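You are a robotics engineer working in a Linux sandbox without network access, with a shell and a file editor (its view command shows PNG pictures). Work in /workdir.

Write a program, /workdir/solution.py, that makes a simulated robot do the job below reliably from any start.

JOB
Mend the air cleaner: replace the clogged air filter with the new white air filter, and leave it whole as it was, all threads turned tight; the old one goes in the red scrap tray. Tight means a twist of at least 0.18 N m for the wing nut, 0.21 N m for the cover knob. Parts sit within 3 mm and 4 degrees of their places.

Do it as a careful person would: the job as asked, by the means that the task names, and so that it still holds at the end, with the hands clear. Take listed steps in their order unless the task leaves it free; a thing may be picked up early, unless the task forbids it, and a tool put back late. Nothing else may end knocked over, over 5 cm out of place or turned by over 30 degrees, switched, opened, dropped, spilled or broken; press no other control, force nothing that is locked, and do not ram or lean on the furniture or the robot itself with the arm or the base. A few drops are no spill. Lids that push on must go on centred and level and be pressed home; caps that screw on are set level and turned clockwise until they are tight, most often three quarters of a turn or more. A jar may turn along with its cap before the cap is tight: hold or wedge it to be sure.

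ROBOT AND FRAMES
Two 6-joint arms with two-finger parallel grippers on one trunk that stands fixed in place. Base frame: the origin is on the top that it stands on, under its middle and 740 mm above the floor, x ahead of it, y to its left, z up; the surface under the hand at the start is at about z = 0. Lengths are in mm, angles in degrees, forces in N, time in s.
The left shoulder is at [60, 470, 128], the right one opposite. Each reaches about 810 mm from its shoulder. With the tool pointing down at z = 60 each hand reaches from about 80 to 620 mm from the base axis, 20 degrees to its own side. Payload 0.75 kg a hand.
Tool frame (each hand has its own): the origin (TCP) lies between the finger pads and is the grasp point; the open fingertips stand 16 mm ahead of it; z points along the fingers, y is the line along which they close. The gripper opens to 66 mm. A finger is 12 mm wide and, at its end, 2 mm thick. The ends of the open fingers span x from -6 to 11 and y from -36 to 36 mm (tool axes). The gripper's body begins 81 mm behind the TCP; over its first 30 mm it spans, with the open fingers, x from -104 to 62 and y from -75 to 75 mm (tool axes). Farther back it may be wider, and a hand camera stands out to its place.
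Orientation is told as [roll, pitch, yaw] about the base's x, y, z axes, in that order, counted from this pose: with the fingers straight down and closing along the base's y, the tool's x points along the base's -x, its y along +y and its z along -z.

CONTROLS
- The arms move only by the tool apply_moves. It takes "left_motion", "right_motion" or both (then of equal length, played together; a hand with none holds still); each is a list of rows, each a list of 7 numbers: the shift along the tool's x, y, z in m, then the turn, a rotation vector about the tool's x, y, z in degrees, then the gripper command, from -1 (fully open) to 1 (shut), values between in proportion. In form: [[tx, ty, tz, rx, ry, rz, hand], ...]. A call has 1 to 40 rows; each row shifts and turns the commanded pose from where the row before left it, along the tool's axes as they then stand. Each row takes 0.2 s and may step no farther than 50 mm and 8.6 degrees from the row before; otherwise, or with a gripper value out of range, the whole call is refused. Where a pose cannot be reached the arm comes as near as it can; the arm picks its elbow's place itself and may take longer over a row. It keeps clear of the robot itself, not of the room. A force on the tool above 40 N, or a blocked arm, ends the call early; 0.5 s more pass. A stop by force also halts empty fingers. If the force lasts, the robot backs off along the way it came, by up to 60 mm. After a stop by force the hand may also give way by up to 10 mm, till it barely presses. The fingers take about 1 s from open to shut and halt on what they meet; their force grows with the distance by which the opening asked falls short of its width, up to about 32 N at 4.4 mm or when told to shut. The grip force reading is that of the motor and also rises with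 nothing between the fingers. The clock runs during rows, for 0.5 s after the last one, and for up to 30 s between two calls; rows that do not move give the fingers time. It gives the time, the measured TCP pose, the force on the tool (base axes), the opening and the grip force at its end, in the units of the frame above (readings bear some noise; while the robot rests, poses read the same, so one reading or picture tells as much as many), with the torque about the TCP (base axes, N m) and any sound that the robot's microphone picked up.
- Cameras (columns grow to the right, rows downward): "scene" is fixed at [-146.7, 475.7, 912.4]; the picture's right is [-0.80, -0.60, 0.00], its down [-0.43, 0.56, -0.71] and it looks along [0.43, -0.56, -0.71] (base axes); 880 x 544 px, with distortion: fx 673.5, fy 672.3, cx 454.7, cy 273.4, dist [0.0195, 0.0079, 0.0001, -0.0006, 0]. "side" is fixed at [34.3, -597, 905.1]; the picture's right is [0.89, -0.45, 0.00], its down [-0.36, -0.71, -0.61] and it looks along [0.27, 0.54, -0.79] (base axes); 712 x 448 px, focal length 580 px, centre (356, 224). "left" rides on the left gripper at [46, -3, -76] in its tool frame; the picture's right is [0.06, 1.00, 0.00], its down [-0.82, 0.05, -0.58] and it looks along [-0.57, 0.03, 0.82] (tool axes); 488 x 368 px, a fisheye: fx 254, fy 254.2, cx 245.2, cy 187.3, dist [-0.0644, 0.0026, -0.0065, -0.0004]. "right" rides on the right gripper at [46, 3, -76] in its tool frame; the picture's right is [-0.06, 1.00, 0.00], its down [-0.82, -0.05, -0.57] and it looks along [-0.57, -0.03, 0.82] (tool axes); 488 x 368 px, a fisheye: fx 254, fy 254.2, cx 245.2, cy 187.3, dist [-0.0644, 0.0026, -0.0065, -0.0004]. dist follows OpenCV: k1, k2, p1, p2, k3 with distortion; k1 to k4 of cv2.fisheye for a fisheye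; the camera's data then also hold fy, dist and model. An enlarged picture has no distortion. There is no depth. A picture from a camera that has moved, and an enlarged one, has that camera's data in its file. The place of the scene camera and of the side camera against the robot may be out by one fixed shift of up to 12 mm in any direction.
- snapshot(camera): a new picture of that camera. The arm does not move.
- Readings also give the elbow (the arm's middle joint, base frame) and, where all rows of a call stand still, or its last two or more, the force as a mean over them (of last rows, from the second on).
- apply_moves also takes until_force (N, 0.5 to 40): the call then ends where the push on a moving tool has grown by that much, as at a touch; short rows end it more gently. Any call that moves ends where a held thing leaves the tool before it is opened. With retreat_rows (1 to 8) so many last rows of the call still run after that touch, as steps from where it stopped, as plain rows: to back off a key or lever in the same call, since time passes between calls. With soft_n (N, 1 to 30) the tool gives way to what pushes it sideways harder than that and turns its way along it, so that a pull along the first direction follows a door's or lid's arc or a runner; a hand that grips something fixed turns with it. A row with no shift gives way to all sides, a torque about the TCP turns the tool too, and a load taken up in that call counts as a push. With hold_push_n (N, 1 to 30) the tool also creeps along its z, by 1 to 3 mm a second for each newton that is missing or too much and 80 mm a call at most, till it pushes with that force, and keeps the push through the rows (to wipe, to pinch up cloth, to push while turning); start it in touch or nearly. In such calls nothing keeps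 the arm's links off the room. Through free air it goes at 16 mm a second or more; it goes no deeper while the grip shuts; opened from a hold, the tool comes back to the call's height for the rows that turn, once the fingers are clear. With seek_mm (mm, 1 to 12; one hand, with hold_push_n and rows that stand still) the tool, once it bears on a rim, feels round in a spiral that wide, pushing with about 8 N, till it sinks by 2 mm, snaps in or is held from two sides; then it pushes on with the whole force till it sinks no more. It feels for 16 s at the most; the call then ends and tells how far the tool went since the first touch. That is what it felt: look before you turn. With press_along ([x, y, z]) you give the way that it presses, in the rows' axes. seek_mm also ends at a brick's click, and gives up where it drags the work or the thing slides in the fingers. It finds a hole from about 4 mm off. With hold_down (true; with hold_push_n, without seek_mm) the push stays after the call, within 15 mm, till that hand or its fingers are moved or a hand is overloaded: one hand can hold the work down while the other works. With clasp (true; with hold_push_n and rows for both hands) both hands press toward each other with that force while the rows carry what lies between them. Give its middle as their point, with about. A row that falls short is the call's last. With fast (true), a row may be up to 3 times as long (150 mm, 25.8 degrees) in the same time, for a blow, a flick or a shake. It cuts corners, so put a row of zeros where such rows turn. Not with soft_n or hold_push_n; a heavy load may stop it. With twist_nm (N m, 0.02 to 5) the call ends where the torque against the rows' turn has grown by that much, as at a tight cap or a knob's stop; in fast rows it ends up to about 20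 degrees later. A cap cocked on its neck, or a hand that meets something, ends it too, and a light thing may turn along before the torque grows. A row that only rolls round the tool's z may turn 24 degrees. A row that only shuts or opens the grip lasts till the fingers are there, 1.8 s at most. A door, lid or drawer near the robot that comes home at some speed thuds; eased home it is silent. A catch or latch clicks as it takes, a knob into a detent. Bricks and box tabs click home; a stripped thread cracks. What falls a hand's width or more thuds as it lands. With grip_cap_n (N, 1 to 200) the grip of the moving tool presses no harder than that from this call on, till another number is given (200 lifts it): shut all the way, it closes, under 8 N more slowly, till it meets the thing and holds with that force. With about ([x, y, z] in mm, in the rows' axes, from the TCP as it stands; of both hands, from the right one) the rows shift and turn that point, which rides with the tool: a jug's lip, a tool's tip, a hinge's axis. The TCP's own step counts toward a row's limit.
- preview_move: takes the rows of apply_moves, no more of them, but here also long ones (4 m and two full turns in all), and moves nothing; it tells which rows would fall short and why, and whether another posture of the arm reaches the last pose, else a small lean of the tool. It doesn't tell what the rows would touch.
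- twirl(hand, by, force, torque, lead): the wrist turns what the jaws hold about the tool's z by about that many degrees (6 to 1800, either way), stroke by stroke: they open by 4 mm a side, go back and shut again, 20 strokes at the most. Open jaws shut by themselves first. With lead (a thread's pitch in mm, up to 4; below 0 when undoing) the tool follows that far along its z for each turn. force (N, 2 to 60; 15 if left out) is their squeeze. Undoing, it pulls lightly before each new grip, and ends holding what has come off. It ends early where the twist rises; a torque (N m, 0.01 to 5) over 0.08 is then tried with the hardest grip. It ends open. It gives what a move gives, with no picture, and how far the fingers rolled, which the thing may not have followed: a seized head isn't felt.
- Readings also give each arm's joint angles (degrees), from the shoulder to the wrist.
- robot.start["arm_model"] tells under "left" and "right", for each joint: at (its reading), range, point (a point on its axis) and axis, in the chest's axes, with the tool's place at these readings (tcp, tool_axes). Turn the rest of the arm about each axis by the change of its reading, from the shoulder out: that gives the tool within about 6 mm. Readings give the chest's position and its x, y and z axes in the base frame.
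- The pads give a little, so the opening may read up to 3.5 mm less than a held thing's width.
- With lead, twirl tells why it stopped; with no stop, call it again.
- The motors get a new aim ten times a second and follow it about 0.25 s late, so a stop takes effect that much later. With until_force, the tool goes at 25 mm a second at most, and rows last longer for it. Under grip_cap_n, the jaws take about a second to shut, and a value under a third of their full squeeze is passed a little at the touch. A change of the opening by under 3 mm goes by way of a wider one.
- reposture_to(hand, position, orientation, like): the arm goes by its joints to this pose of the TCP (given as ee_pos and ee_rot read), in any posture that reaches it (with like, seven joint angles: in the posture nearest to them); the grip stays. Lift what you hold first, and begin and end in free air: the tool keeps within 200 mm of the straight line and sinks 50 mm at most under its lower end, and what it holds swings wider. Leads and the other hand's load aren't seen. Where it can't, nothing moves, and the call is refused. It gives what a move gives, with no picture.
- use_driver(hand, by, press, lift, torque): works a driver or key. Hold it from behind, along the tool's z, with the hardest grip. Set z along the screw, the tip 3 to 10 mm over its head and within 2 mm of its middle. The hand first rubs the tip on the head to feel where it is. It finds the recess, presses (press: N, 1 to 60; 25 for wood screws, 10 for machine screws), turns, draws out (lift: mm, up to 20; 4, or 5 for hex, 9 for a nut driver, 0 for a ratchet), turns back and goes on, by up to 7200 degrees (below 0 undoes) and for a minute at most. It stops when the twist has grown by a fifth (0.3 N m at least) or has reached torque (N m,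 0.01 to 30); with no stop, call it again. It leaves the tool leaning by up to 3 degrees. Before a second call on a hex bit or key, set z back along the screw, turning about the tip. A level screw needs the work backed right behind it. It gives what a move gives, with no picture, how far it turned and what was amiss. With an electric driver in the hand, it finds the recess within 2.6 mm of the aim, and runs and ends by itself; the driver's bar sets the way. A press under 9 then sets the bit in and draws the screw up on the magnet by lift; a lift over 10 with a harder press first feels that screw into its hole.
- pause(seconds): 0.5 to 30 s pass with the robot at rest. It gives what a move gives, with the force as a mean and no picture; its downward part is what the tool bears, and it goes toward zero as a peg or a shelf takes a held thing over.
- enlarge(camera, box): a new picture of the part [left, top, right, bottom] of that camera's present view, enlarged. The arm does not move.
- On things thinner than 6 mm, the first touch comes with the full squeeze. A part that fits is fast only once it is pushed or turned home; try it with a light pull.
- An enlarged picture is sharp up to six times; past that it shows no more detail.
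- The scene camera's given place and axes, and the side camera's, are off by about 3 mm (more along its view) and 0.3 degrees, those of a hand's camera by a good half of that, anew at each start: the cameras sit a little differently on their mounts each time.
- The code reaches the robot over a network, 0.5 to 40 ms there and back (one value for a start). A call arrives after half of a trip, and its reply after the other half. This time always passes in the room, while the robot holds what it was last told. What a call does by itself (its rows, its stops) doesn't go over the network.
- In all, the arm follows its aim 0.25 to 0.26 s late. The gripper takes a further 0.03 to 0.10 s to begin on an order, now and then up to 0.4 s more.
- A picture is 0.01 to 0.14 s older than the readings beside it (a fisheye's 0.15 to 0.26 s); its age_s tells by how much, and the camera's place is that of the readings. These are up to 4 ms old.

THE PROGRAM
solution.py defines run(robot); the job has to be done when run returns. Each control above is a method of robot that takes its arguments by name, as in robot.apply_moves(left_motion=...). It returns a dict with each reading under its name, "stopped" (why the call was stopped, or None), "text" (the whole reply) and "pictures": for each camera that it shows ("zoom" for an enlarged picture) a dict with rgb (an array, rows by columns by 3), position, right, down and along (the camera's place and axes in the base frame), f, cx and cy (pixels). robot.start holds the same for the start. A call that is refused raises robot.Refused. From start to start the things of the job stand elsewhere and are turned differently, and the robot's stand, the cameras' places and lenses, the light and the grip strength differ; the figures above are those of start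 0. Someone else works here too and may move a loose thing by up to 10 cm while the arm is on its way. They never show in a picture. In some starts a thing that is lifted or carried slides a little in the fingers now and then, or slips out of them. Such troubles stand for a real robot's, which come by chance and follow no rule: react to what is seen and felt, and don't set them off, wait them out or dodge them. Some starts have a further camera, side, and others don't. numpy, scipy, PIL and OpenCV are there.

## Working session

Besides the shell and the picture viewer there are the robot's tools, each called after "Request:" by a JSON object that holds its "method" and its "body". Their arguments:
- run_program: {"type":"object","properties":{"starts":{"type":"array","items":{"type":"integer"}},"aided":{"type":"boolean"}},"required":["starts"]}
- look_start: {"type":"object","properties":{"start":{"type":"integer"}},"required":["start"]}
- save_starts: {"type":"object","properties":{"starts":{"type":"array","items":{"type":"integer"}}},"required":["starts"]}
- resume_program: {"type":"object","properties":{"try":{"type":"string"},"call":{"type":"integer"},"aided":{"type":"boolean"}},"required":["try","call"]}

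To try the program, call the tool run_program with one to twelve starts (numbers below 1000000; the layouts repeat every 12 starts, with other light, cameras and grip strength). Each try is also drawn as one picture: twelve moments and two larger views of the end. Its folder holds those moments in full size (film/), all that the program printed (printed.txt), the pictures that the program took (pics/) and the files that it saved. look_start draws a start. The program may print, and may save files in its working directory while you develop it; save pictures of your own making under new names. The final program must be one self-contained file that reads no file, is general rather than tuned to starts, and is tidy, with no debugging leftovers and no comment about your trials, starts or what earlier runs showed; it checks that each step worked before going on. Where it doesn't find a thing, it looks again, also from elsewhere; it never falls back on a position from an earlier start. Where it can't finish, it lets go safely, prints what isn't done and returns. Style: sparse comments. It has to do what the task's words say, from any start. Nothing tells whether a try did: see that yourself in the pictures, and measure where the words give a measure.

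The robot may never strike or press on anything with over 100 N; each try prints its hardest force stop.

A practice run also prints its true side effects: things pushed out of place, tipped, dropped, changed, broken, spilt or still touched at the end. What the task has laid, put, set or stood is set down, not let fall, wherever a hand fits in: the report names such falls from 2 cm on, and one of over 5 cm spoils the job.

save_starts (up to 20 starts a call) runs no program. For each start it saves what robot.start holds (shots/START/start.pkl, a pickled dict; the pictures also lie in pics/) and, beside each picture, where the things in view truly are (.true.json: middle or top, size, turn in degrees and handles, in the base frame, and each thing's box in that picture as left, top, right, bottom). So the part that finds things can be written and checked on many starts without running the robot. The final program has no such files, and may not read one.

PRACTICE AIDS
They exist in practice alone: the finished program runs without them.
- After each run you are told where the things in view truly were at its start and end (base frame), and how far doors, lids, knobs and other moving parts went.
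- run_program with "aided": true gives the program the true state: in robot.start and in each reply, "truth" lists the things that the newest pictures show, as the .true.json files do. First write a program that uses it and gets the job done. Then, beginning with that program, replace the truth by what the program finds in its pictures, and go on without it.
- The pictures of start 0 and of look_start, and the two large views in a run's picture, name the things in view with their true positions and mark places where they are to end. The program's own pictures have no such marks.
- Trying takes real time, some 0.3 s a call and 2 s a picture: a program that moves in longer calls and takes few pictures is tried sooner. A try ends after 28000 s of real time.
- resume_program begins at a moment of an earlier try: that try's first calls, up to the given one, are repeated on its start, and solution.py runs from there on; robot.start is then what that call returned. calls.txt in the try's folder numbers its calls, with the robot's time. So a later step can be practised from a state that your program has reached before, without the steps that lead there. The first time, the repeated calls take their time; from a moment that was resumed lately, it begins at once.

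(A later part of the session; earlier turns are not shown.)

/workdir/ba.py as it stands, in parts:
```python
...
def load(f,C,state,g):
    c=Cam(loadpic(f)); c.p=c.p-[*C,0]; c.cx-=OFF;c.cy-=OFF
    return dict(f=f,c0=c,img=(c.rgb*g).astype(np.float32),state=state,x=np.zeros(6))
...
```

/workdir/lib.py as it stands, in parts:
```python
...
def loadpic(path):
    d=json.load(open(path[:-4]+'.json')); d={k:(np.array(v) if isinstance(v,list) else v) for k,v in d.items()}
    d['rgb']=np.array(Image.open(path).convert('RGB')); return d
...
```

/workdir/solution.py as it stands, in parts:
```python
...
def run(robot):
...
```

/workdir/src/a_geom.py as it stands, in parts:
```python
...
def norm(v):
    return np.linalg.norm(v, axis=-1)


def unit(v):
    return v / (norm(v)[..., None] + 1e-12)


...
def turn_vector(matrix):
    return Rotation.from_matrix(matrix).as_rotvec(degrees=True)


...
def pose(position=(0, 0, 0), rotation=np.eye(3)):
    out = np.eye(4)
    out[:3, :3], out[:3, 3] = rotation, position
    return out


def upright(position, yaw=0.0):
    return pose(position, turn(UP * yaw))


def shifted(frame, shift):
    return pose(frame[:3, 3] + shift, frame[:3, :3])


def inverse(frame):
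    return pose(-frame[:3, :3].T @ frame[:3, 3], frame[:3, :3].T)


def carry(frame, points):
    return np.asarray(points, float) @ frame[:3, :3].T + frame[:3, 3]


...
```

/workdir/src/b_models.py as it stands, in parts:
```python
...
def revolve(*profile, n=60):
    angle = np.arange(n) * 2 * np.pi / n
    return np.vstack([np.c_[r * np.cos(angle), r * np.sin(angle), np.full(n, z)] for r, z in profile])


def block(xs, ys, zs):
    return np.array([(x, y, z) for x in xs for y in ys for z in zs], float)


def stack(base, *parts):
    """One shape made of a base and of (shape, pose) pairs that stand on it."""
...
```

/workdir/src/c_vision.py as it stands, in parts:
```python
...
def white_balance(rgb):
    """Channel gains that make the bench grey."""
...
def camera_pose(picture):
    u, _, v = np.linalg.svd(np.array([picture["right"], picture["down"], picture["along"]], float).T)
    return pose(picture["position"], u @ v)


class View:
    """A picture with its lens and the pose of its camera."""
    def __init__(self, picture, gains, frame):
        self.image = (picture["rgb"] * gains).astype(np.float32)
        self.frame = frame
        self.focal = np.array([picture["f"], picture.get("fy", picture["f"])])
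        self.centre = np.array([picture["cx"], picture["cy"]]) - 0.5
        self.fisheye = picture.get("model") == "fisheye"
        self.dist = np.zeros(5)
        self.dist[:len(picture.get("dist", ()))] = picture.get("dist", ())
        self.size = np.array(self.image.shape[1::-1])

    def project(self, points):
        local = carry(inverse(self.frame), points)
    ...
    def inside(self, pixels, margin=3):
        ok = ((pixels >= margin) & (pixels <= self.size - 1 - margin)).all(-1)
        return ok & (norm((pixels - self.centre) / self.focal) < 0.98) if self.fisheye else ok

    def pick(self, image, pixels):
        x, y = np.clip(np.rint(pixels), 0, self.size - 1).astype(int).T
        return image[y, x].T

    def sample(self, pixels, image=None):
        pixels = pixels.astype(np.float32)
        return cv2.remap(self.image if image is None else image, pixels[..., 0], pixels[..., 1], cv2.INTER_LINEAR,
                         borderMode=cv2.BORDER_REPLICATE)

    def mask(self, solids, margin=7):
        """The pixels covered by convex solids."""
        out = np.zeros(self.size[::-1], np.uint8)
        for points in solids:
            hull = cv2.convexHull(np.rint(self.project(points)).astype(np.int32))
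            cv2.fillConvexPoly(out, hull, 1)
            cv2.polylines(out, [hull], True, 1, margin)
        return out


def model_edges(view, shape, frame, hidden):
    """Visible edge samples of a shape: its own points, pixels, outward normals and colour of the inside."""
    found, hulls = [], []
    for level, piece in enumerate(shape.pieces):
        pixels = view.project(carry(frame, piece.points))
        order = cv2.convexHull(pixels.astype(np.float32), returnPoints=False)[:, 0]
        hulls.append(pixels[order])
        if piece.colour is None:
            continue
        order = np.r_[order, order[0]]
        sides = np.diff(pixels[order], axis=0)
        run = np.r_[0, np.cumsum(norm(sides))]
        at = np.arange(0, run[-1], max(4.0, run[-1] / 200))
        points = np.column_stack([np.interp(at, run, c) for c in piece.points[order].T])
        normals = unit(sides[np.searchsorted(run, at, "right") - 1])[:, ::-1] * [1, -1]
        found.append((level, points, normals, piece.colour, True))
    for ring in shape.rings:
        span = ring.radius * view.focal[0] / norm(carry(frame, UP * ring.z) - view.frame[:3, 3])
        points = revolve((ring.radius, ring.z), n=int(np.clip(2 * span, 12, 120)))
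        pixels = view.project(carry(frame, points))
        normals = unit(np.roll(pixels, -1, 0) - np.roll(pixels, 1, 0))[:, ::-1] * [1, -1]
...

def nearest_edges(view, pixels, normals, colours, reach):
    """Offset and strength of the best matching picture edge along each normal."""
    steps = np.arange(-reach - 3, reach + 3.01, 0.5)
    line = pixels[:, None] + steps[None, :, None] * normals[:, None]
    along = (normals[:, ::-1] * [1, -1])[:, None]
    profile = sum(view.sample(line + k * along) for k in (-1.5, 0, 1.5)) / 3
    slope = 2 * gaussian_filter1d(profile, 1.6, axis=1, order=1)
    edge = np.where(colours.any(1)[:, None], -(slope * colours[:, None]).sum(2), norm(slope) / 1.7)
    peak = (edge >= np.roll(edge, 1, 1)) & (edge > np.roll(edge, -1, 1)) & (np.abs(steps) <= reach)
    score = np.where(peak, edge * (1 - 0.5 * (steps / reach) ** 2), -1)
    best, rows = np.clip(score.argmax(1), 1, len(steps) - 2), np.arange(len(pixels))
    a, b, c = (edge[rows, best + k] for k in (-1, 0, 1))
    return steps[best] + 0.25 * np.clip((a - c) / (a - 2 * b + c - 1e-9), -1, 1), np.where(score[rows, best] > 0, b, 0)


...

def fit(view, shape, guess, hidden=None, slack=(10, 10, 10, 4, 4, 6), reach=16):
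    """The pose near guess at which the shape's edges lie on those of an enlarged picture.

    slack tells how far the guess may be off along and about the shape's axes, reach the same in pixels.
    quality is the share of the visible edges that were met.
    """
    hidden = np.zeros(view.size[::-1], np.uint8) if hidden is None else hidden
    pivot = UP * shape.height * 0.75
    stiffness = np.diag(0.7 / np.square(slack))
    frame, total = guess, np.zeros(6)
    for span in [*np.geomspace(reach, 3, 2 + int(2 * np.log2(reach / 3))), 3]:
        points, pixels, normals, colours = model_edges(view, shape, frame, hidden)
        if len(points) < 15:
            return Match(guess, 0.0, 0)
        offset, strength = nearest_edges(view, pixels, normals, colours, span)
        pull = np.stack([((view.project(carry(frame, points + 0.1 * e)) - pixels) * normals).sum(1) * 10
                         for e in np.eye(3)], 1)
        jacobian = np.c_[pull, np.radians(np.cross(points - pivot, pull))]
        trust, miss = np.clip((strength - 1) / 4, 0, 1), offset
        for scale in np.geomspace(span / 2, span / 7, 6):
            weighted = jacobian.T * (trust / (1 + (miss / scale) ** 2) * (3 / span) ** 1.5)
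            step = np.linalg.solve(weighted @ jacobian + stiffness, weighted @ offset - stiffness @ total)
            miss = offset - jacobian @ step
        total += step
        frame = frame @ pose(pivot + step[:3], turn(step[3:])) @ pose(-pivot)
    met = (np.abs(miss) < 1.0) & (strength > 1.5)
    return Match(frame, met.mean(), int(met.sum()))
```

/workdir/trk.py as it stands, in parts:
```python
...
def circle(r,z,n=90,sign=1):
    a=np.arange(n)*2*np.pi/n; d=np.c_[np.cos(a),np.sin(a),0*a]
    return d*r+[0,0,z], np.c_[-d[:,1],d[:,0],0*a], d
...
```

View /workdir/pics/m.png

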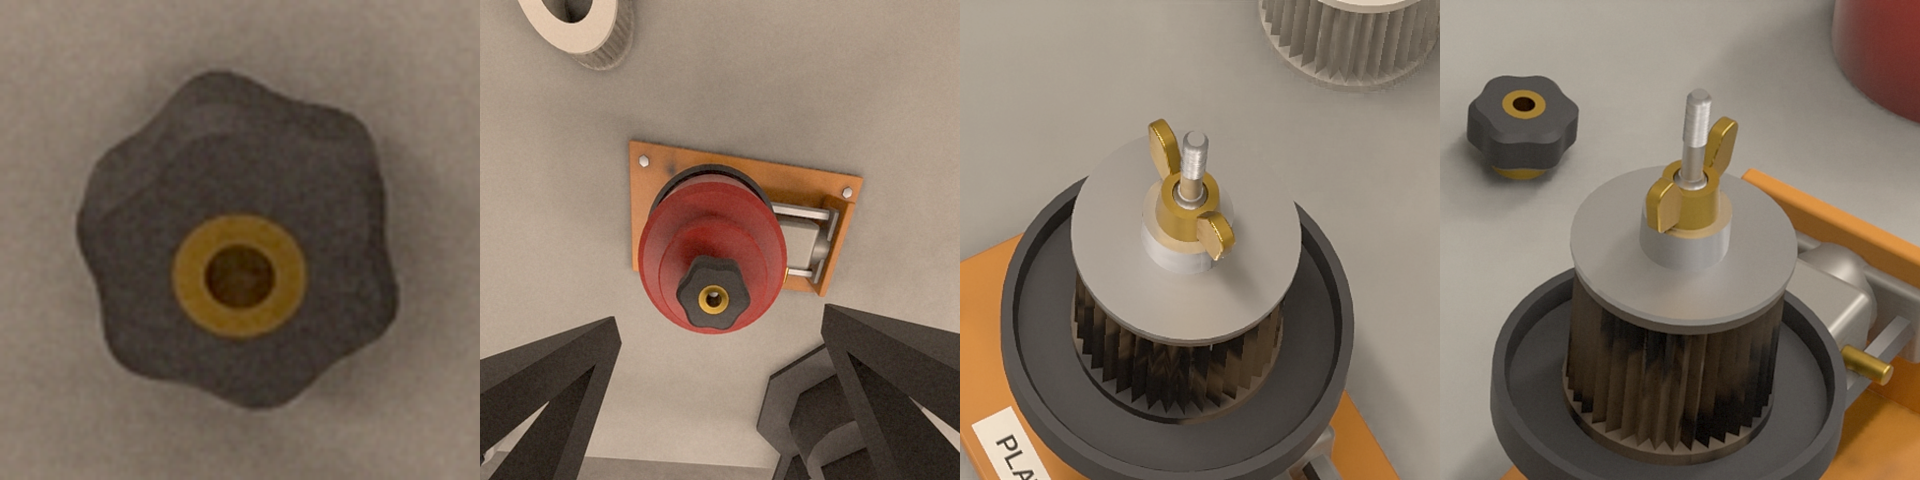

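```bash
cd /workdir; cat > src/b2_shapes.py <<'E'
def wing(sign):
    outline = ((6.5, 2), (16.5, 9), (18, 12), (18, 16), (16, 18), (12.5, 18), (6.5, 10))
    return np.array([(x, sign * y, z) for x in (-2, 2) for y, z in outline], float)


def lobe(angle):
    return carry(upright((0, 0, 0), angle), revolve((6, 9), (6, 18), n=20) + [0, 10, 0])


STUD_TIP = 172.5
BASE = Shape(STUD_TIP, [Piece(block((-50, 50), (-120, 70), (0, 6)), ORANGE),
                        Piece(block((-38, 38), (-105, -92), (6, 65)), None),
                        Piece(block((-29, 29), (-93, 0), (20, 58)), None),
                        Piece(revolve((45, 68), (45, 78)), DARK)], [])
STUD = Shape(STUD_TIP, [Piece(revolve((3, 160), (3, 171.5), (1.9, STUD_TIP), n=20), ANY)],
             [Ring(0, 1.9, STUD_TIP, ANY)])
OLD_FILTER = Shape(50, [Piece(revolve((27, 0), (27, 50)), ANY)], [Ring(0, 27, 50, ANY), Ring(0, 16, 50, ANY)])
NEW_FILTER = Shape(50, [Piece(revolve((27, 0), (27, 50)), ANY)], [Ring(0, 27, 50, LIGHT), Ring(0, 16, 50, DARK)])
PLATE = Shape(13, [Piece(revolve((28, 0), (28, 2.5)), ANY), Piece(revolve((11, 2.5), (11, 13)), ANY)],
              [Ring(1, 11, 13, ANY), Ring(1, 4.5, 13, DARK)])
NUT = Shape(18, [Piece(points, BRASS) for points in (revolve((8, 0), (7, 10), n=30), wing(1), wing(-1))],
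            [Ring(0, 4.3, 10, DARK)])
COVER = Shape(88, [Piece(revolve((39.55, 0), (39.55, 65)), RED), Piece(revolve((25.5, 76), (25.5, 88)), RED)],
              [Ring(1, 25.5, 88, ANY), Ring(1, 4, 88, DARK)])
KNOB = Shape(21, [Piece(points, DARK) for points in (revolve((13.8, 9), (13.8, 18)), *map(lobe, range(0, 360, 60)))],
             [Ring(6, 6.25, 21, BRASS), Ring(6, 3.2, 21, DARK)])
TRAY = Shape(35, [Piece(block((-60, 60), (-75, 75), (0, 35)), RED)], [])


E
cat > dv.py <<'E'
import glob,json,pickle,sys,time
_src=''.join(open(f).read() for f in sorted(glob.glob('/workdir/src/[a-c]*.py'),key=lambda f:f.replace('_','!')))
exec(_src)
from PIL import Image
from lib import loadpic, rpy2R
np.set_printoptions(precision=2,suppress=True,linewidth=170)
def overlay(view,items,hidden=None,scale=1.0):
    hidden=np.zeros(view.size[::-1],np.uint8) if hidden is None else hidden
    im=(255*(np.clip(view.image,0,255)/255)**.75).astype(np.uint8); im[hidden>0,2]=120
    im=cv2.resize(im,None,fx=scale,fy=scale,interpolation=cv2.INTER_CUBIC)
    for shape,frame in items:
        p,px,n,c=model_edges(view,shape,frame,hidden)
        if not len(p): continue
        o,s=nearest_edges(view,px,n,c,3)
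        for u,oo,ss in zip(px,o,s):
            cv2.circle(im,tuple(int(x) for x in ((u+.5)*scale-.5)*8),7,(0,255,0) if abs(oo)<1 and ss>1.5 else (0,80,255),-1,cv2.LINE_AA,3)
    return im
def sheet(ims,cols=4,h=400,out='/workdir/pics/m.png'):
    ims=[cv2.resize(i,(int(i.shape[1]*h/i.shape[0]),h),interpolation=cv2.INTER_AREA) if i.shape[0]!=h else i for i in ims]
    w=max(i.shape[1] for i in ims); cols=min(cols,len(ims))
    W=np.zeros((h*((len(ims)+cols-1)//cols),w*cols,3),np.uint8)
    for j,i in enumerate(ims): W[j//cols*h:j//cols*h+h,j%cols*w:j%cols*w+i.shape[1]]=i
    Image.fromarray(W).save(out)
def vload(f,g):
    p=loadpic(f); return View(p,g,camera_pose(p))
def show(F): return f'{F[:3,3]} {turn_vector(F[:3,:3])}'
E
cat > t1.py <<'E'
from dv import *
g={k:white_balance(loadpic(f'shots/0/pics/000_{k}.png')['rgb']) for k in('right','scene','side')}
C=upright((260,-280,0)); I=np.eye(4)
def at(z,y=0): return upright((0,0,z),y)
ST=dict(knob=stack(BASE,(COVER,at(72)),(KNOB,at(160))),cover=stack(BASE,(COVER,at(72)),(STUD,I)),nut=stack(BASE,(OLD_FILTER,at(72)),(PLATE,at(122)),(NUT,at(135)),(STUD,I)))
ims=[]
for n,s,k in [(9,'knob','right'),(18,'knob','right'),(79,'cover','right'),(128,'nut','right'),(109,'nut','scene'),(110,'nut','side')]:
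    v=vload(f'runs/007_start0/pics/{n:03d}_zoom.png',g[k]); t=time.time()
    m=fit(v,ST[s],C,reach=30 if k=='right' else 60,slack=(15,15,15,4,4,6) if k=='right' else (15,15,15,.3,.3,.3)); print(n,show(m.frame),m.quality,m.count,time.time()-t)
    ims.append(overlay(v,[(ST[s],m.frame)],scale=1.3))
sheet(ims[:4],4,480); 
a=np.array(Image.open('pics/m.png')); sheet(ims[4:],2,590); b=np.array(Image.open('pics/m.png')); w=max(a.shape[1],b.shape[1])
Image.fromarray(np.vstack([np.pad(x,((0,0),(0,w-x.shape[1]),(0,0))) for x in (a,b)])).save('pics/m.png')
E
python3 t1.py
```

```text
9 [ 260.01 -273.18   -0.72] [1.08 0.21 1.15] 0.8063725490196079 329 0.07520532608032227
18 [ 256.88 -275.19   -0.46] [0.78 0.01 3.86] 0.8073170731707318 331 0.07138490676879883
79 [ 259.85 -272.52   -0.75] [1.32 0.14 1.13] 0.8607594936708861 340 0.0492403507232666
128 [ 259.04 -273.46   -0.62] [0.86 0.18 1.05] 0.8883720930232558 382 0.06937980651855469
109 [ 260.7  -282.44   -0.89] [-0.02  0.05  0.2 ] 0.703030303030303 464 0.13833355903625488Traceback (most recent call last):
  File "/workdir/t1.py", line 9, in <module>
    m=fit(v,ST[s],C,reach=30 if k=='right' else 60,slack=(15,15,15,4,4,6) if k=='right' else (15,15,15,.3,.3,.3)); print(n,show(m.frame),m.quality,m.count,time.time()-t)
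  File "<string>", line 284, in fit
  File "<string>", line 231, in model_edges
IndexError: index 62 is out of bounds for axis 0 with size 62
```

View /workdir/pics/m.png

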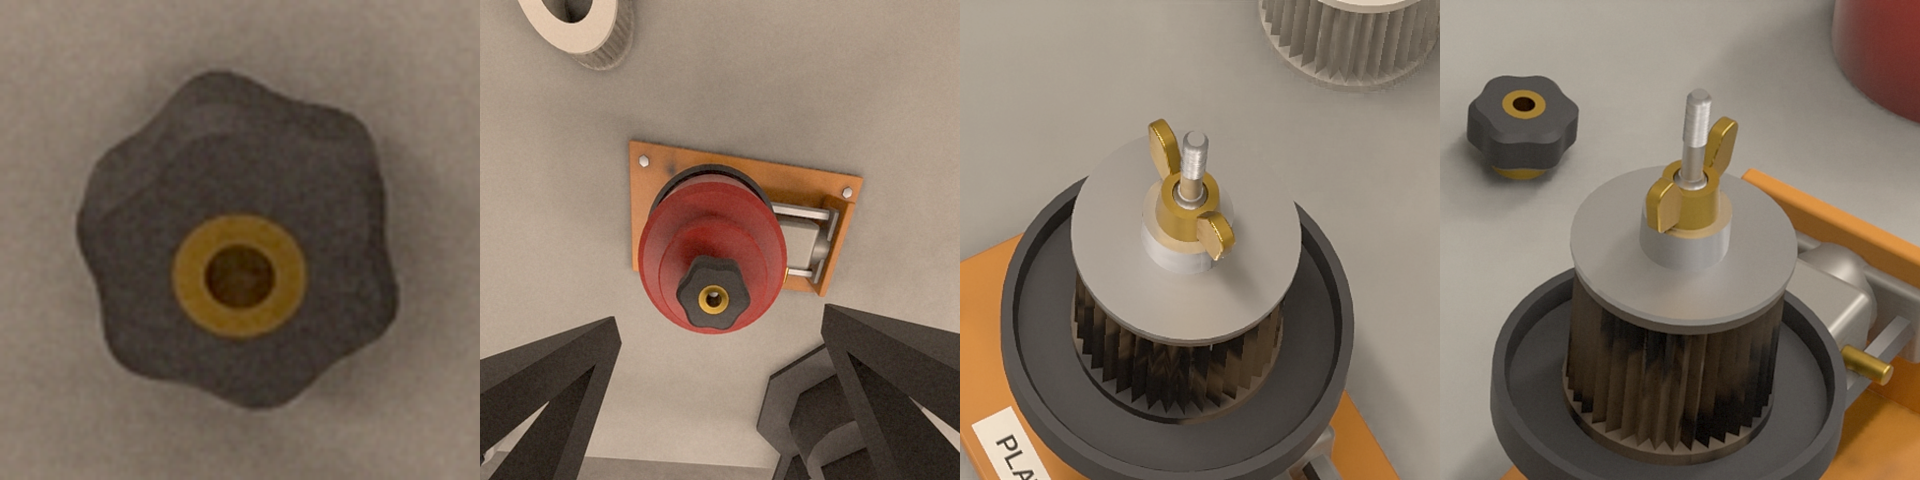

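```bash
cd /workdir; python3 - <<'E'
s=open('src/c_vision.py').read()
s=s.replace("at = np.arange(0, run[-1], max(4.0, run[-1] / 200))","at = np.linspace(0, run[-1], int(min(run[-1] / 4, 200)), endpoint=False)")
open('src/c_vision.py','w').write(s)
E
python3 t1.py
```

```text
9 [ 260.01 -273.19   -0.73] [1.08 0.22 1.15] 0.8132678132678133 331 0.0850057601928711
18 [ 256.88 -275.19   -0.43] [0.78 0.02 3.86] 0.7985257985257985 325 0.07883310317993164
79 [ 259.84 -272.45   -0.74] [1.35 0.15 1.14] 0.8549618320610687 336 0.053009986877441406
128 [ 259.05 -273.46   -0.63] [0.86 0.17 1.05] 0.8962264150943396 380 0.07170724868774414
109 [ 260.7  -282.42   -0.88] [-0.02  0.05  0.2 ] 0.7042682926829268 462 0.1430816650390625
110 [ 256.89 -277.69    5.41] [-0.19 -0.07 -0.19] 0.7071651090342679 454 0.14617347717285156
```

View /workdir/pics/m.png

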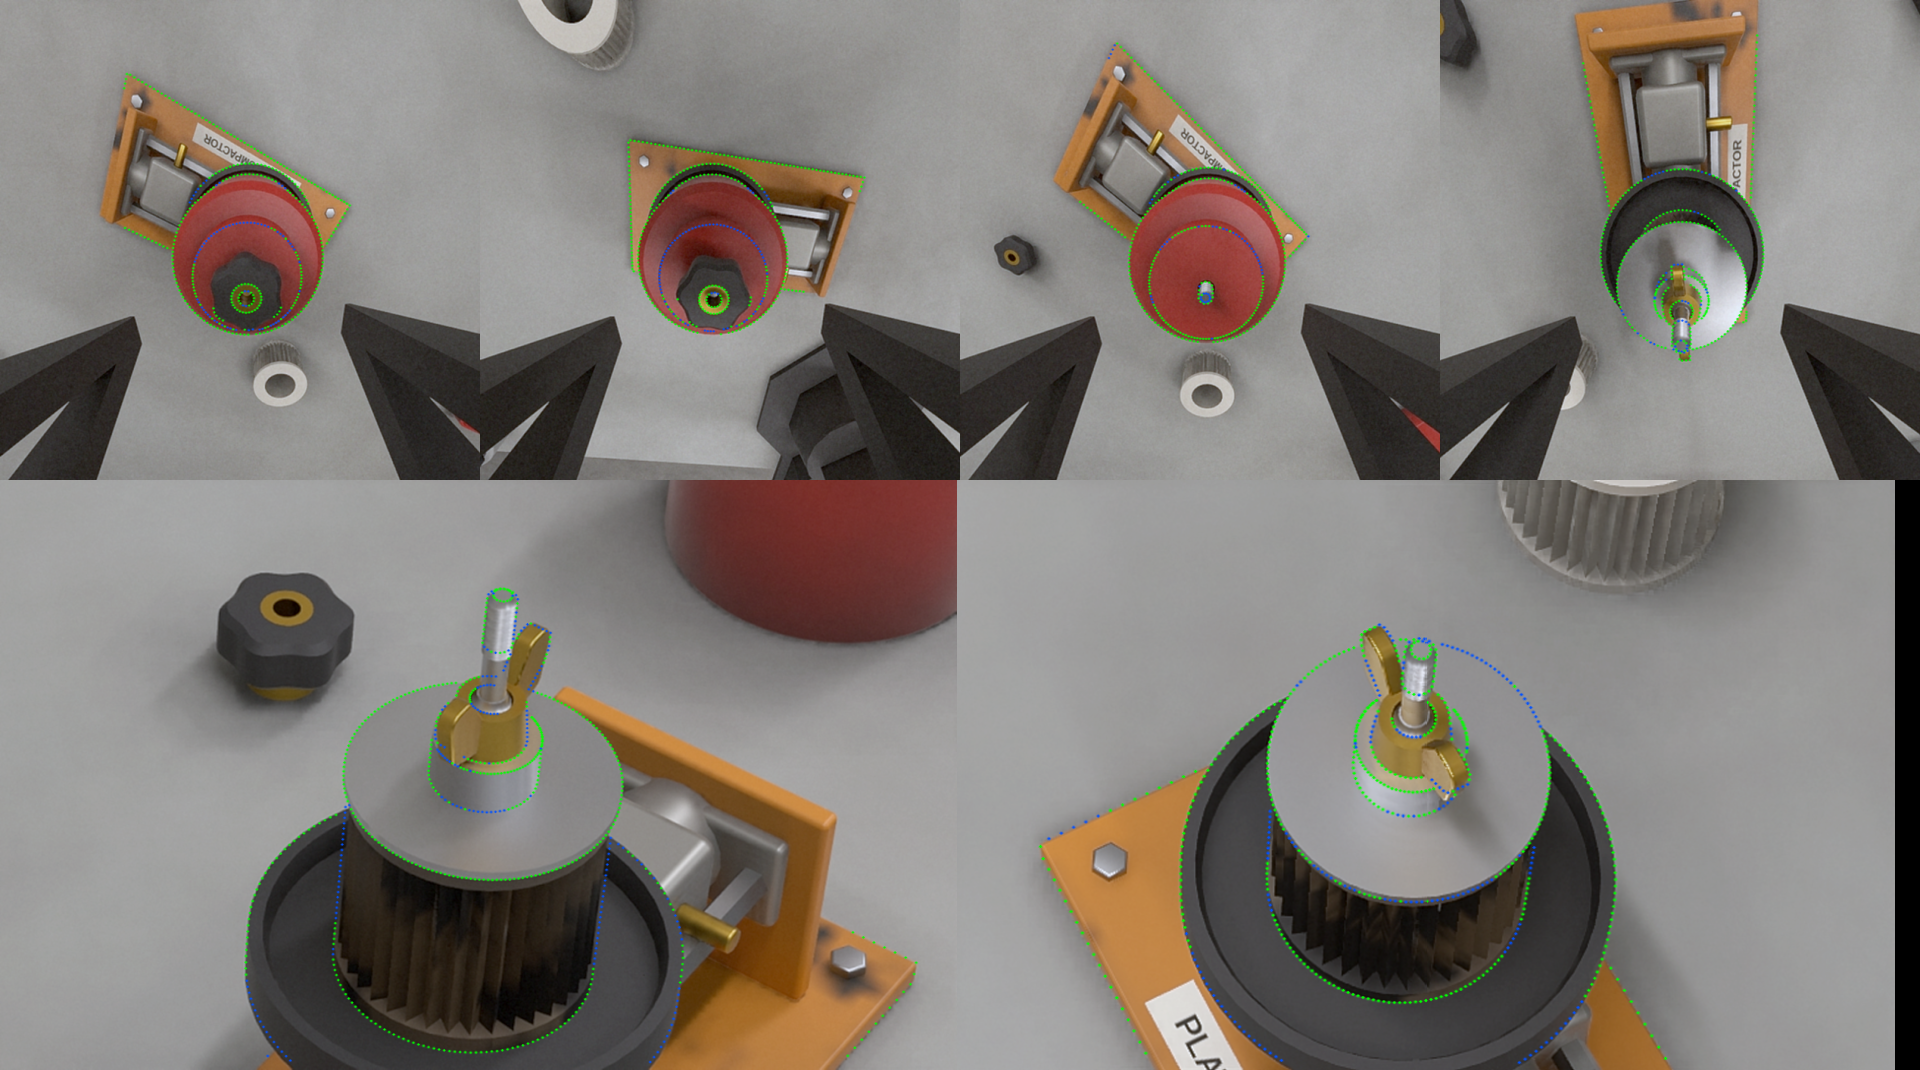

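```bash
cd /workdir; python3 - <<'E'
s=open('src/b2_shapes.py').read()
a=s.index('def lobe'); b=s.index('STUD_TIP =')
s=s[:a]+'''def lobed(*profile):
    points = revolve(*profile, n=72)
    points[:, :2] *= 1 - 0.074 * np.cos(6 * np.arctan2(points[:, 1:2], points[:, :1]))
    return points


def finger_faces(width):
    """The inner faces of the fingers, in the tool's frame."""
    outline = ((7, 15), (-2, 15), (-17, -58), (10, -58))
    return Shape(0, [Piece(np.array([(x, y, z) for x, z in outline], float), DARK)
                     for y in (-width / 2, width / 2)], [])


def finger_solids(width):
    outline = ((7, 0, 15), (-2, 0, 15), (-17, 0, -58), (12, 0, -58), (8, 3, 15), (16, 45, -25), (-17, 45, -58))
    return [np.array([(x, sign * (width / 2 + y), z) for x, y, z in outline]) for sign in (-1, 1)]


'''+s[b:]
a=s.index('KNOB = '); b=s.index('TRAY =')
s=s[:a]+'''KNOB = Shape(21, [Piece(lobed((14.9, 8), (14.9, 18), (13, 21)), DARK)],
             [Ring(0, 6.25, 21, BRASS), Ring(0, 3.2, 21, DARK)])
'''+s[b:]
open('src/b2_shapes.py','w').write(s)
E
cat > t2.py <<'E'
from dv import *
def at(z,y=0): return upright((0,0,z),y)
S=stack(BASE,(COVER,at(72)),(KNOB,at(160)))
ims=[]
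for k in (2,3,6,8):
    D=pickle.load(open(f'runs/010_start{k}/D.pkl','rb')); side=D[0]['side']
    g=white_balance(loadpic(f'shots/{k}/pics/000_{side}.png')['rgb'])
    es=[]
    for d in D[:6]:
        T=pose(d['p'],d['R']); v=View(d['pic'],g,inverse(T)@camera_pose(d['pic']))
        m=fit(v,finger_faces(d['w']),np.eye(4),slack=(3,3,3,.2,.2,.2),reach=16); es.append(m.frame)
        print(k,d['tag'],d['w'],'eye',v.frame[:3,3],'fingers',show(m.frame),round(m.quality,2),m.count)
    ims.append(overlay(v,[(finger_faces(d['w']),m.frame)]))
    E=es[0]; A=[];b=[]
    for d in D:
        T=pose(d['p'],d['R']); eye=inverse(E)@inverse(T)@camera_pose(d['pic']); v=View(d['pic'],g,T@eye)
        hid=v.mask([carry(T,x) for x in finger_solids(d['w'])])
        C=upright(d['C']); m=fit(v,S,C,hid,reach=40,slack=(15,15,15,4,4,6)); Tt=C@inverse(m.frame)@T
        print('   ',d['tag'],'dp',Tt[:3,3]-T[:3,3],'rot',turn_vector(Tt[:3,:3]@T[:3,:3].T),round(m.quality,2))
        if d is D[2]: ims.append(overlay(v,[(S,m.frame)],hid))
sheet(ims[:4],4,488)
E
python3 t2.py
```

```text
2 first 66.0 eye [ 47.42   2.52 -75.55] fingers [ 1.57 -0.72  2.23] [ 0.16 -0.43 -0.06] 0.49 118
2 yaw 66.0 eye [ 45.97   2.23 -75.73] fingers [ 0.12 -1.18  2.08] [ 0.25 -0.43 -0.09] 0.48 115
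2 yaw 66.0 eye [ 46.22   3.44 -75.47] fingers [0.23 0.12 2.24] [ 0.02 -0.37 -0.07] 0.48 116
2 yaw 66.0 eye [ 47.14   2.92 -75.28] fingers [ 1.34 -0.36  2.53] [ 0.18 -0.42 -0.05] 0.49 118
2 low 66.0 eye [ 47.07   2.4  -75.68] fingers [ 1.28 -0.87  2.14] [ 0.16 -0.41 -0.05] 0.49 118
2 tilt 66.0 eye [ 47.14   2.43 -75.53] fingers [ 1.24 -0.86  2.21] [ 0.14 -0.43 -0.06] 0.49 117
    first dp [ 8.18  2.2  -3.22] rot [ 0.28 -4.34 -2.71] 0.81
    yaw dp [ 5.54  5.67 -3.53] rot [-0.75 -4.74 -2.84] 0.86
    yaw dp [-10.09 -10.02 -30.78] rot [ 4.89 -9.5  -2.62] 0.31
    yaw dp [ 8.35  2.28 -3.09] rot [ 0.22 -4.3  -2.67] 0.82
    low dp [ 8.16  1.76 -3.15] rot [ 0.33 -4.29 -2.39] 0.76
    tilt dp [ 8.22  0.82 -4.32] rot [-0.14 -4.36 -2.41] 0.89
    tilt dp [ 8.11  2.91 -2.33] rot [ 0.78 -4.32 -2.5 ] 0.78
    tilt dp [ 8.32  1.96 -2.88] rot [ 0.35 -4.67 -2.45] 0.79
    tilt dp [ 8.2   1.93 -3.63] rot [ 0.26 -4.03 -2.44] 0.78
    again dp [ 8.07  2.21 -3.26] rot [ 0.24 -4.32 -2.69] 0.81
    off dp [10.36  3.79 -1.04] rot [-0.23 -4.42 -2.65] 0.79
    off dp [ 8.74  7.21 -1.14] rot [ 1.14 -3.85 -2.61] 0.81
    off dp [ 3.87  8.52 22.34] rot [-4.2  -7.31 -1.61] 0.59
    again dp [ 8.35  2.27 -3.17] rot [ 0.24 -4.32 -2.73] 0.82
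3 first 65.9 eye [ 46.85  -2.65 -76.34] fingers [1.06 2.17 0.44] [-0.45 -0.2   0.06] 0.44 107
3 yaw 65.9 eye [ 46.02  -3.47 -76.43] fingers [0.07 1.46 0.23] [-0.38 -0.21  0.06] 0.42 103
3 yaw 65.9 eye [ 46.09  -2.27 -76.22] fingers [0.24 2.84 0.51] [-0.47 -0.15  0.12] 0.42 101
3 yaw 65.9 eye [ 47.04  -2.77 -76.38] fingers [1.26 2.04 0.41] [-0.4  -0.19  0.03] 0.44 108
3 low 65.9 eye [ 46.83  -2.79 -76.3 ] fingers [0.95 1.97 0.42] [-0.39 -0.21  0.07] 0.43 105
3 tilt 65.9 eye [ 46.88  -2.79 -76.36] fingers [1.   2.03 0.34] [-0.42 -0.21  0.07] 0.45 109
    first dp [-4.86 -4.88 -0.17] rot [-1.8  -1.35 -4.08] 0.86
    yaw dp [-2.36 -7.53  0.02] rot [-1.7  -0.57 -4.12] 0.78
    yaw dp [-5.79 -8.31  0.45] rot [-1.02 -1.03 -4.04] 0.84
    yaw dp [-4.79 -4.86  0.04] rot [-1.8  -1.38 -4.09] 0.86
    low dp [-4.75 -4.86 -0.22] rot [-1.75 -1.34 -4.15] 0.78
    tilt dp [-4.94 -4.95 -0.25] rot [-1.46 -1.2  -4.28] 0.81
    tilt dp [-4.74 -4.78 -0.43] rot [-2.08 -1.45 -3.98] 0.83
    tilt dp [-4.79 -4.85 -0.47] rot [-1.84 -1.04 -4.11] 0.84
    tilt dp [-4.71 -5.04  0.26] rot [-1.74 -1.65 -4.13] 0.81
    again dp [-4.89 -4.9  -0.07] rot [-1.8  -1.38 -4.08] 0.89
    off dp [-3.95 -7.18  1.18] rot [-0.93 -1.14 -4.24] 0.78
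    off dp [-1.   -5.5   1.96] rot [-1.04 -1.59 -4.21] 0.77
    off dp [-5.82 -6.91  2.83] rot [-1.43 -0.12 -4.17] 0.8
    again dp [-4.73 -4.96  0.2 ] rot [-1.78 -1.37 -4.09] 0.88
6 first 65.9 eye [ 47.17  -2.75 -76.54] fingers [ 0.38 -0.54  4.19] [-0.02 -0.63  0.15] 0.46 107
6 yaw 65.9 eye [ 46.05  -3.05 -76.42] fingers [-0.83 -0.84  4.2 ] [ 0.02 -0.61  0.14] 0.45 104
6 yaw 65.9 eye [ 46.41  -2.27 -76.47] fingers [-0.42 -0.08  4.2 ] [-0.08 -0.55  0.15] 0.42 98
6 yaw 65.9 eye [ 47.16  -2.87 -76.24] fingers [ 0.41 -0.76  4.55] [-0.08 -0.63  0.15] 0.46 106
6 low 65.9 eye [ 47.11  -2.93 -76.32] fingers [ 0.79 -0.83  6.75] [-0.55 -0.46 -0.01] 0.36 81
6 tilt 65.9 eye [ 47.1   -3.01 -76.33] fingers [ 0.37 -0.85  4.41] [-0.01 -0.53  0.17] 0.45 103
    first dp [ 3.24  7.85 -3.84] rot [1.08 1.49 4.58] 0.88
    yaw dp [ 7.81  5.75 -3.57] rot [1.76 2.39 4.58] 0.82
    yaw dp [ 3.45  3.19 -3.94] rot [2.18 1.34 4.59] 0.77
    yaw dp [ 3.53  7.98 -3.54] rot [1.1  1.46 4.59] 0.89
    low dp [ 3.38  8.63 -4.08] rot [1.15 1.44 4.91] 0.81
    tilt dp [ 3.63  8.6  -4.27] rot [0.86 1.23 4.84] 0.87
    tilt dp [ 3.39  8.42 -3.35] rot [1.32 1.66 4.67] 0.88
    tilt dp [ 3.52  8.1  -2.98] rot [1.3  1.15 4.65] 0.86
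    tilt dp [ 3.21  8.61 -4.67] rot [0.97 1.77 4.88] 0.86
    again dp [ 3.31  7.89 -3.68] rot [1.09 1.47 4.58] 0.89
    off dp [ 2.22  7.05 -2.19] rot [1.82 1.69 5.16] 0.82
    off dp [3.5  6.28 0.03] rot [1.   2.4  4.93] 0.74
    off dp [29.89 22.79 19.98] rot [ 5.38  8.21 -5.53] 0.45
    again dp [ 3.16  7.81 -3.9 ] rot [1.11 1.5  4.57] 0.86
8 first 66.0 eye [ 46.19   2.13 -75.85] fingers [0.69 1.03 4.18] [ 0.33 -0.8   0.08] 0.61 141
8 yaw 66.0 eye [ 46.06   3.5  -75.57] fingers [0.66 2.42 4.59] [ 0.3  -0.8   0.03] 0.55 128
8 yaw 66.0 eye [ 47.36   2.74 -75.51] fingers [1.87 1.51 4.39] [ 0.16 -0.69  0.02] 0.55 128
8 yaw 66.0 eye [ 45.98   2.21 -75.79] fingers [0.44 1.09 4.25] [ 0.29 -0.79  0.09] 0.59 138
8 low 66.0 eye [ 46.12   2.11 -75.85] fingers [0.57 1.01 4.21] [ 0.31 -0.82  0.06] 0.58 136
8 tilt 66.0 eye [ 45.98   2.12 -75.76] fingers [0.49 1.06 4.2 ] [ 0.32 -0.81  0.09] 0.57 133
    first dp [-12.01 -19.96   4.54] rot [11.59  0.06 -3.63] 0.35
    yaw dp [  4.6  -10.72 -24.86] rot [ 6.52  4.98 -3.  ] 0.31
    yaw dp [-9.14  6.84 -0.46] rot [ 1.86  1.87 -2.73] 0.79
    yaw dp [-11.66 -22.07   5.77] rot [12.12  0.19 -3.64] 0.34
    low dp [-9.69  4.06 -0.87] rot [ 3.02  0.62 -2.78] 0.74
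    tilt dp [-9.25  4.15 -0.33] rot [ 2.86  0.45 -3.05] 0.77
    tilt dp [-9.58  3.85 -1.17] rot [ 3.15  0.72 -2.52] 0.74
    tilt dp [-9.7   4.   -1.31] rot [ 2.98  0.38 -2.75] 0.73
    tilt dp [-9.81  3.79 -0.32] rot [ 3.01  0.78 -2.72] 0.77
    again dp [-12.   -20.24   4.56] rot [11.66  0.06 -3.65] 0.36
    off dp [-10.12   5.66  -0.56] rot [ 2.49  0.67 -2.79] 0.76
    off dp [-13.04   2.59   1.09] rot [ 1.48  1.61 -2.81] 0.79
    off dp [-6.32  6.28  0.93] rot [ 2.94 -0.31 -2.68] 0.75
    again dp [-11.63 -19.41   4.21] rot [11.51  0.16 -3.66] 0.36
```

View /workdir/pics/m.png

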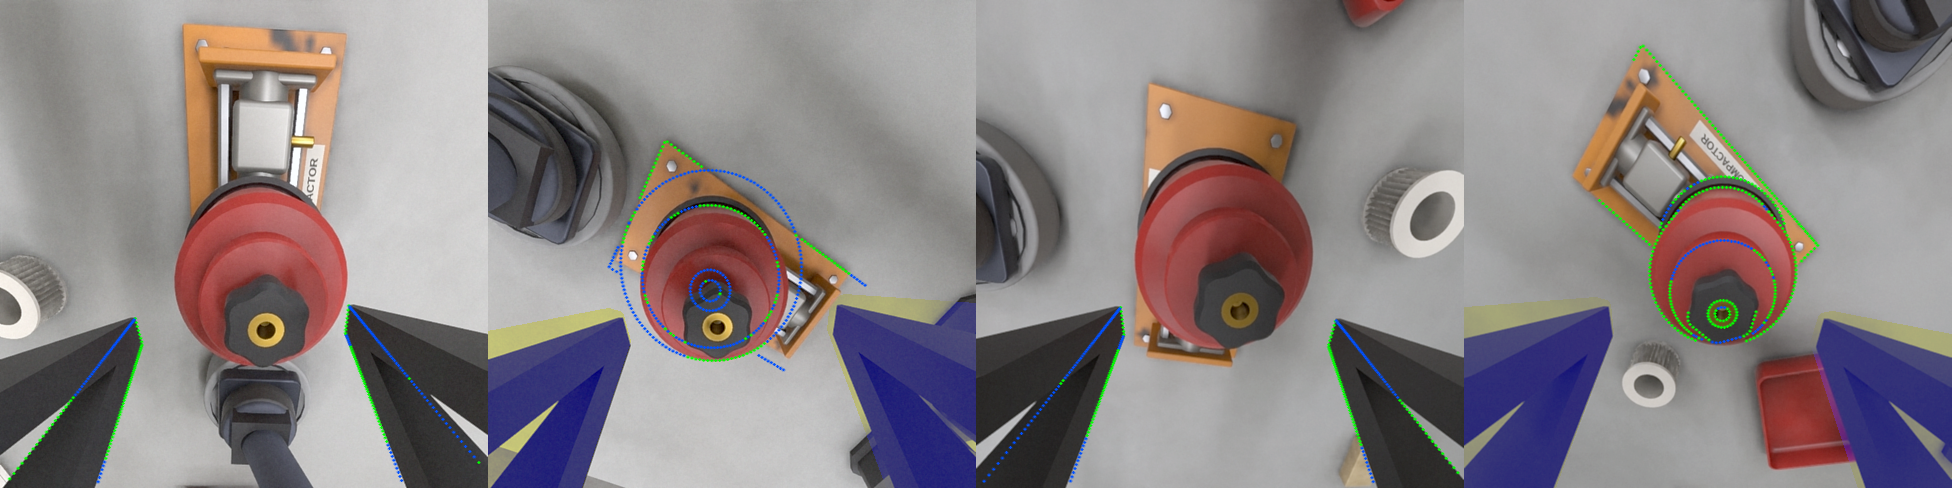

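```bash
cd /workdir; rm src/b2_shapes.py; cat > src/b_models.py <<'E'
# ---------------------------------------------------------------- models

# Colour of a surface against its surroundings, as weights of red, green and blue.
ANY = np.zeros(3)
LIGHT = np.full(3, 1 / 3)
DARK = -LIGHT
RED = np.array([0.7, -0.7, 0.0])
ORANGE = np.array([0.7, 0.0, -0.7])
BRASS = np.array([0.3, 0.5, -0.8])

# A shape is a list of convex pieces. Later pieces hide earlier ones, and one without colour only hides.
Piece = namedtuple("Piece", "points colour")


def revolve(*profile, n=60):
    angle = np.arange(n) * 2 * np.pi / n
    return np.vstack([np.c_[r * np.cos(angle), r * np.sin(angle), np.full(n, z)] for r, z in profile])


def block(xs, ys, zs):
    return np.array([(x, y, z) for x in xs for y in ys for z in zs], float)


def lobed(*profile):
    points = revolve(*profile, n=72)
    points[:, :2] *= 1 + 0.074 * np.cos(6 * np.arctan2(points[:, 1:2], points[:, :1]))
    return points


def wing(sign):
    outline = ((7, 2), (16.5, 9), (18, 12), (18, 16), (16, 18), (12.5, 18), (7, 10))
    return np.array([(x, sign * y, z) for x in (-2, 2) for y, z in outline], float)


def fingers(width):
    outline = ((7, 0, 15), (-2, 0, 15), (-17, 0, -58), (12, 0, -58), (8, 3, 15), (16, 45, -25), (-17, 45, -58))
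    return [Piece(np.array([(x, sign * (width / 2 + y), z) for x, y, z in outline]), None) for sign in (-1, 1)]


def placed(shape, frame):
    return [Piece(carry(frame, points), colour) for points, colour in shape]


def blank(shape):
    return [Piece(points, None) for points, _ in shape]


STUD_TIP = 172.5
BASE = [Piece(block((-50, 50), (-120, 70), (0, 6)), ORANGE),
        Piece(block((-38, 38), (-105, -92), (6, 65)), None),
        Piece(block((-29, 29), (-93, 0), (20, 58)), None),
        Piece(revolve((45, 68), (45, 78)), DARK)]
STUD = [Piece(revolve((3, 160), (3, 171.5), (1.9, STUD_TIP), n=20), ANY), Piece(revolve((1.9, STUD_TIP)), ANY)]
OLD_FILTER = [Piece(revolve((27, 0), (27, 50)), ANY), Piece(revolve((27, 50)), ANY), Piece(revolve((16, 50)), ANY)]
NEW_FILTER = [Piece(revolve((27, 0), (27, 50)), ANY), Piece(revolve((27, 50)), LIGHT), Piece(revolve((16, 50)), DARK)]
PLATE = [Piece(revolve((28, 0), (28, 2.5)), ANY), Piece(revolve((11, 2.5), (11, 13)), ANY),
         Piece(revolve((11, 13)), ANY), Piece(revolve((4.5, 13)), DARK)]
NUT = [Piece(revolve((8, 0), (7, 10)), BRASS), Piece(revolve((4.3, 10)), DARK),
       Piece(wing(1), BRASS), Piece(wing(-1), BRASS)]
COVER = [Piece(revolve((39.55, 0), (39.55, 65)), RED), Piece(revolve((25.5, 88)), ANY), Piece(revolve((4, 88)), DARK)]
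KNOB = [Piece(lobed((14.9, 8), (14.9, 18), (13, 21)), DARK), Piece(revolve((6.25, 21)), BRASS),
        Piece(revolve((3.2, 21)), DARK)]
TRAY = [Piece(block((-60, 60), (-75, 75), (0, 35)), RED)]


E
python3 - <<'E'
s=open('/workdir/src/c_vision.py').read()
a=s.index('    def mask('); b=s.index('def nearest_edges')
s=s[:a]+'''    def outline(self, points):
        """Indices and pixels of the points that bound a convex piece."""
        pixels = self.project(points)
        order = cv2.convexHull(pixels.astype(np.float32), returnPoints=False)[:, 0]
        return order, pixels[order]

    def hide(self, shape, mask=None):
        """Adds the pixels that a shape covers to a mask."""
        mask = self.hidden if mask is None else mask
        for points, _ in shape:
            hull = np.rint(self.outline(points)[1]).astype(np.int32)
            cv2.fillConvexPoly(mask, hull, 1)
            cv2.polylines(mask, [hull], True, 1, 3)


def model_edges(view, shape, frame, masked=True):
    """Visible edge samples of a shape: its own points, pixels, outward normals and colours of the inside."""
    mask, found = view.hidden * np.uint8(masked), []
    for points, colour in shape[::-1]:
        solid = carry(frame, points)
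        if colour is not None:
            order, corners = view.outline(solid)
            sides = np.roll(corners, -1, 0) - corners
            run = np.r_[0, np.cumsum(norm(sides))]
            at = np.linspace(0, run[-1], int(np.clip(run[-1] / 4, 8, 200)), endpoint=False)
            samples = np.column_stack([np.interp(at, run, c) for c in points[np.r_[order, order[0]]].T])
            normals = unit(sides[np.searchsorted(run[:-1], at, "right") - 1])[:, ::-1] * [1, -1]
            pixels = view.project(carry(frame, samples))
            ok = view.inside(pixels, 5) & (view.pick(mask, pixels) == 0)
            found.append((samples[ok], pixels[ok], normals[ok], np.tile(colour, (ok.sum(), 1))))
        view.hide([Piece(solid, None)], mask)
    return [np.concatenate(column) for column in zip(*found)]


def contrast(difference, colours):
    return np.where(colours.any(-1), (difference * colours).sum(-1), norm(difference) / 1.7)


'''+s[b:]
s=s.replace("        self.size = np.array(self.image.shape[1::-1])\n","        self.size = np.array(self.image.shape[1::-1])\n        self.hidden = np.zeros(self.size[::-1], np.uint8)\n")
s=s.replace("edge = np.where(colours.any(1)[:, None], -(slope * colours[:, None]).sum(2), norm(slope) / 1.7)","edge = contrast(-slope, colours[:, None])")
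s=s.replace("def fit(view, shape, guess, hidden=None, slack=(10, 10, 10, 4, 4, 6), reach=16):","def fit(view, shape, guess, slack, reach=16):")
s=s.replace("    hidden = np.zeros(view.size[::-1], np.uint8) if hidden is None else hidden\n    pivot = UP * shape.height * 0.75\n","    pivot = UP * 0.75 * max(points[:, 2].max() for points, _ in shape)\n")
s=s.replace("model_edges(view, shape, frame, hidden)\n","model_edges(view, shape, frame)\n")
s=s.rstrip()+'''


def best_fit(view, shape, guesses, slack, reach=16):
    return max((fit(view, shape, guess, slack, reach) for guess in guesses), key=lambda match: match.quality)


def scan(view, shape, area, step, yaws=(0,), wanted=None, keep=4):
    """The upright poses within area (two corners on the bench) at which the picture is most like the shape."""
    offsets = block(np.arange(-10, 11) * step, np.arange(-10, 11) * step, [0])
    smooth, found = cv2.GaussianBlur(view.image, (0, 0), 1.2), []
    for seed in block(*(np.arange(low + 10 * step, high + 10 * step, 21 * step) for low, high in zip(*area)), [0]):
        centre = view.project(seed)
        if not view.inside(centre, -40):
            continue
        if wanted is not None and (view.pick(view.image, view.project(seed + offsets + 30 * UP)) @ wanted).max() < 20:
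            continue
        gap = 1 + 0.7 * step * view.focal[0] / norm(seed - view.frame[:3, 3])
        for yaw in yaws:
            frame = upright(seed, yaw)
            edges = model_edges(view, shape, frame, masked=False)
            if len(edges[0]) < 15:
                continue
            points, _, normals, colours = (column[::1 + len(edges[0]) // 70] for column in edges)
            pixels = view.project(carry(frame, points) + offsets[:, None])
            seen = view.inside(pixels) & (view.pick(view.hidden, pixels) == 0)
            difference = view.sample(pixels - gap * normals, smooth) - view.sample(pixels + gap * normals, smooth)
            score = (np.clip(contrast(difference, colours) / 15, -0.5, 1) * seen).mean(1)
            found.append((score.max(), shifted(frame, offsets[score.argmax()])))
    best = []
    for _, frame in sorted(found, key=lambda item: -item[0]):
        if len(best) < keep and sum(norm(frame[:3, 3] - other[:3, 3]) < 4 * step for other in best) < 1 + (len(yaws) > 1):
            best.append(frame)
    return best


'''
open('/workdir/src/c_vision.py','w').write(s)
s=open('/workdir/dv.py').read()
s=s.replace("def overlay(view,items,hidden=None,scale=1.0):\n    hidden=np.zeros(view.size[::-1],np.uint8) if hidden is None else hidden\n","def overlay(view,items,scale=1.0):\n    hidden=view.hidden\n").replace("model_edges(view,shape,frame,hidden)","model_edges(view,shape,frame)")
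open('/workdir/dv.py','w').write(s)
E
cat > t3.py <<'E'
from dv import *
def at(z,y=0): return upright((0,0,z),y)
S=BASE+placed(COVER,at(72))+placed(KNOB,at(160,30))
AREA=((-60,-600),(620,600))
for k in range(20):
    st=pickle.load(open(f'shots/{k}/start.pkl','rb'))
    T={}
    for f in glob.glob(f'shots/{k}/pics/*.true.json'):
        for t in json.load(open(f))['things']: T[t['name']]=t
    for cam in ('scene','side'):
        if cam not in st['pictures']: continue
        p=st['pictures'][cam]; v=View(p,white_balance(p['rgb']),camera_pose(p)); out=f'{k} {cam:5s}'
        for nm,shape,step,yaws,want,key in (('air cleaner cover',S,7,range(-180,180,15),RED,'centre'),('red scrap tray',TRAY,9,range(-90,90,15),RED,'top'),('white air filter',NEW_FILTER,4,(0,),None,'centre')):
            t=time.time(); c=scan(v,shape,AREA,step,yaws,want)
            ms=[fit(v,shape,f,(10,10,3,.5,.5,8),8) for f in c]
            d=[norm(m.frame[:2,3]-T[nm][key][:2]) for m in ms]
            good=[f'{m.quality:.2f}/{x:.0f}' for m,x in zip(ms,d) if x<20][:1]; bad=[m.quality for m,x in zip(ms,d) if x>=20]
            out+=f' | r{np.argmax(np.array(d+[0])<20)} {good} bad {max(bad+[0]):.2f} {time.time()-t:.1f}s'
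        print(out)
print(st['arm_model']['left'] if 0 else '', st['chest position'])
E
python3 t3.py
```

```text
Traceback (most recent call last):
  File "/workdir/t3.py", line 14, in <module>
    t=time.time(); c=scan(v,shape,AREA,step,yaws,want)
                     ~~~~^^^^^^^^^^^^^^^^^^^^^^^^^^^^^
  File "<string>", line 305, in scan
ValueError: matmul: Input operand 1 has a mismatch in its core dimension 0, with gufunc signature (n?,k),(k,m?)->(n?,m?) (size 3 is different from 441)
```

```bash
cd /workdir; python3 - <<'E'
s=open('/workdir/src/c_vision.py').read()
s=s.replace("""        x, y = np.clip(np.rint(pixels), 0, self.size - 1).astype(int).T
        return image[y, x].T""","""        pixels = np.clip(np.rint(pixels), 0, self.size - 1).astype(int)
        return image[pixels[..., 1], pixels[..., 0]]""")
open('/workdir/src/c_vision.py','w').write(s)
E
python3 t3.py
```

```text
0 scene | r0 ['0.83/8'] bad 0.24 2.4s | r0 ['0.72/8'] bad 0.51 0.7s | r0 ['0.90/2'] bad 0.37 0.6s
0 side  | r0 ['0.61/5'] bad 0.26 2.7s | r0 ['0.75/13'] bad 0.19 0.7s | r0 ['0.86/5'] bad 0.33 0.6sTraceback (most recent call last):
  File "/workdir/t3.py", line 16, in <module>
    d=[norm(m.frame[:2,3]-T[nm][key][:2]) for m in ms]
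                          ~~~~~^^^^^
KeyError: 'top'
```

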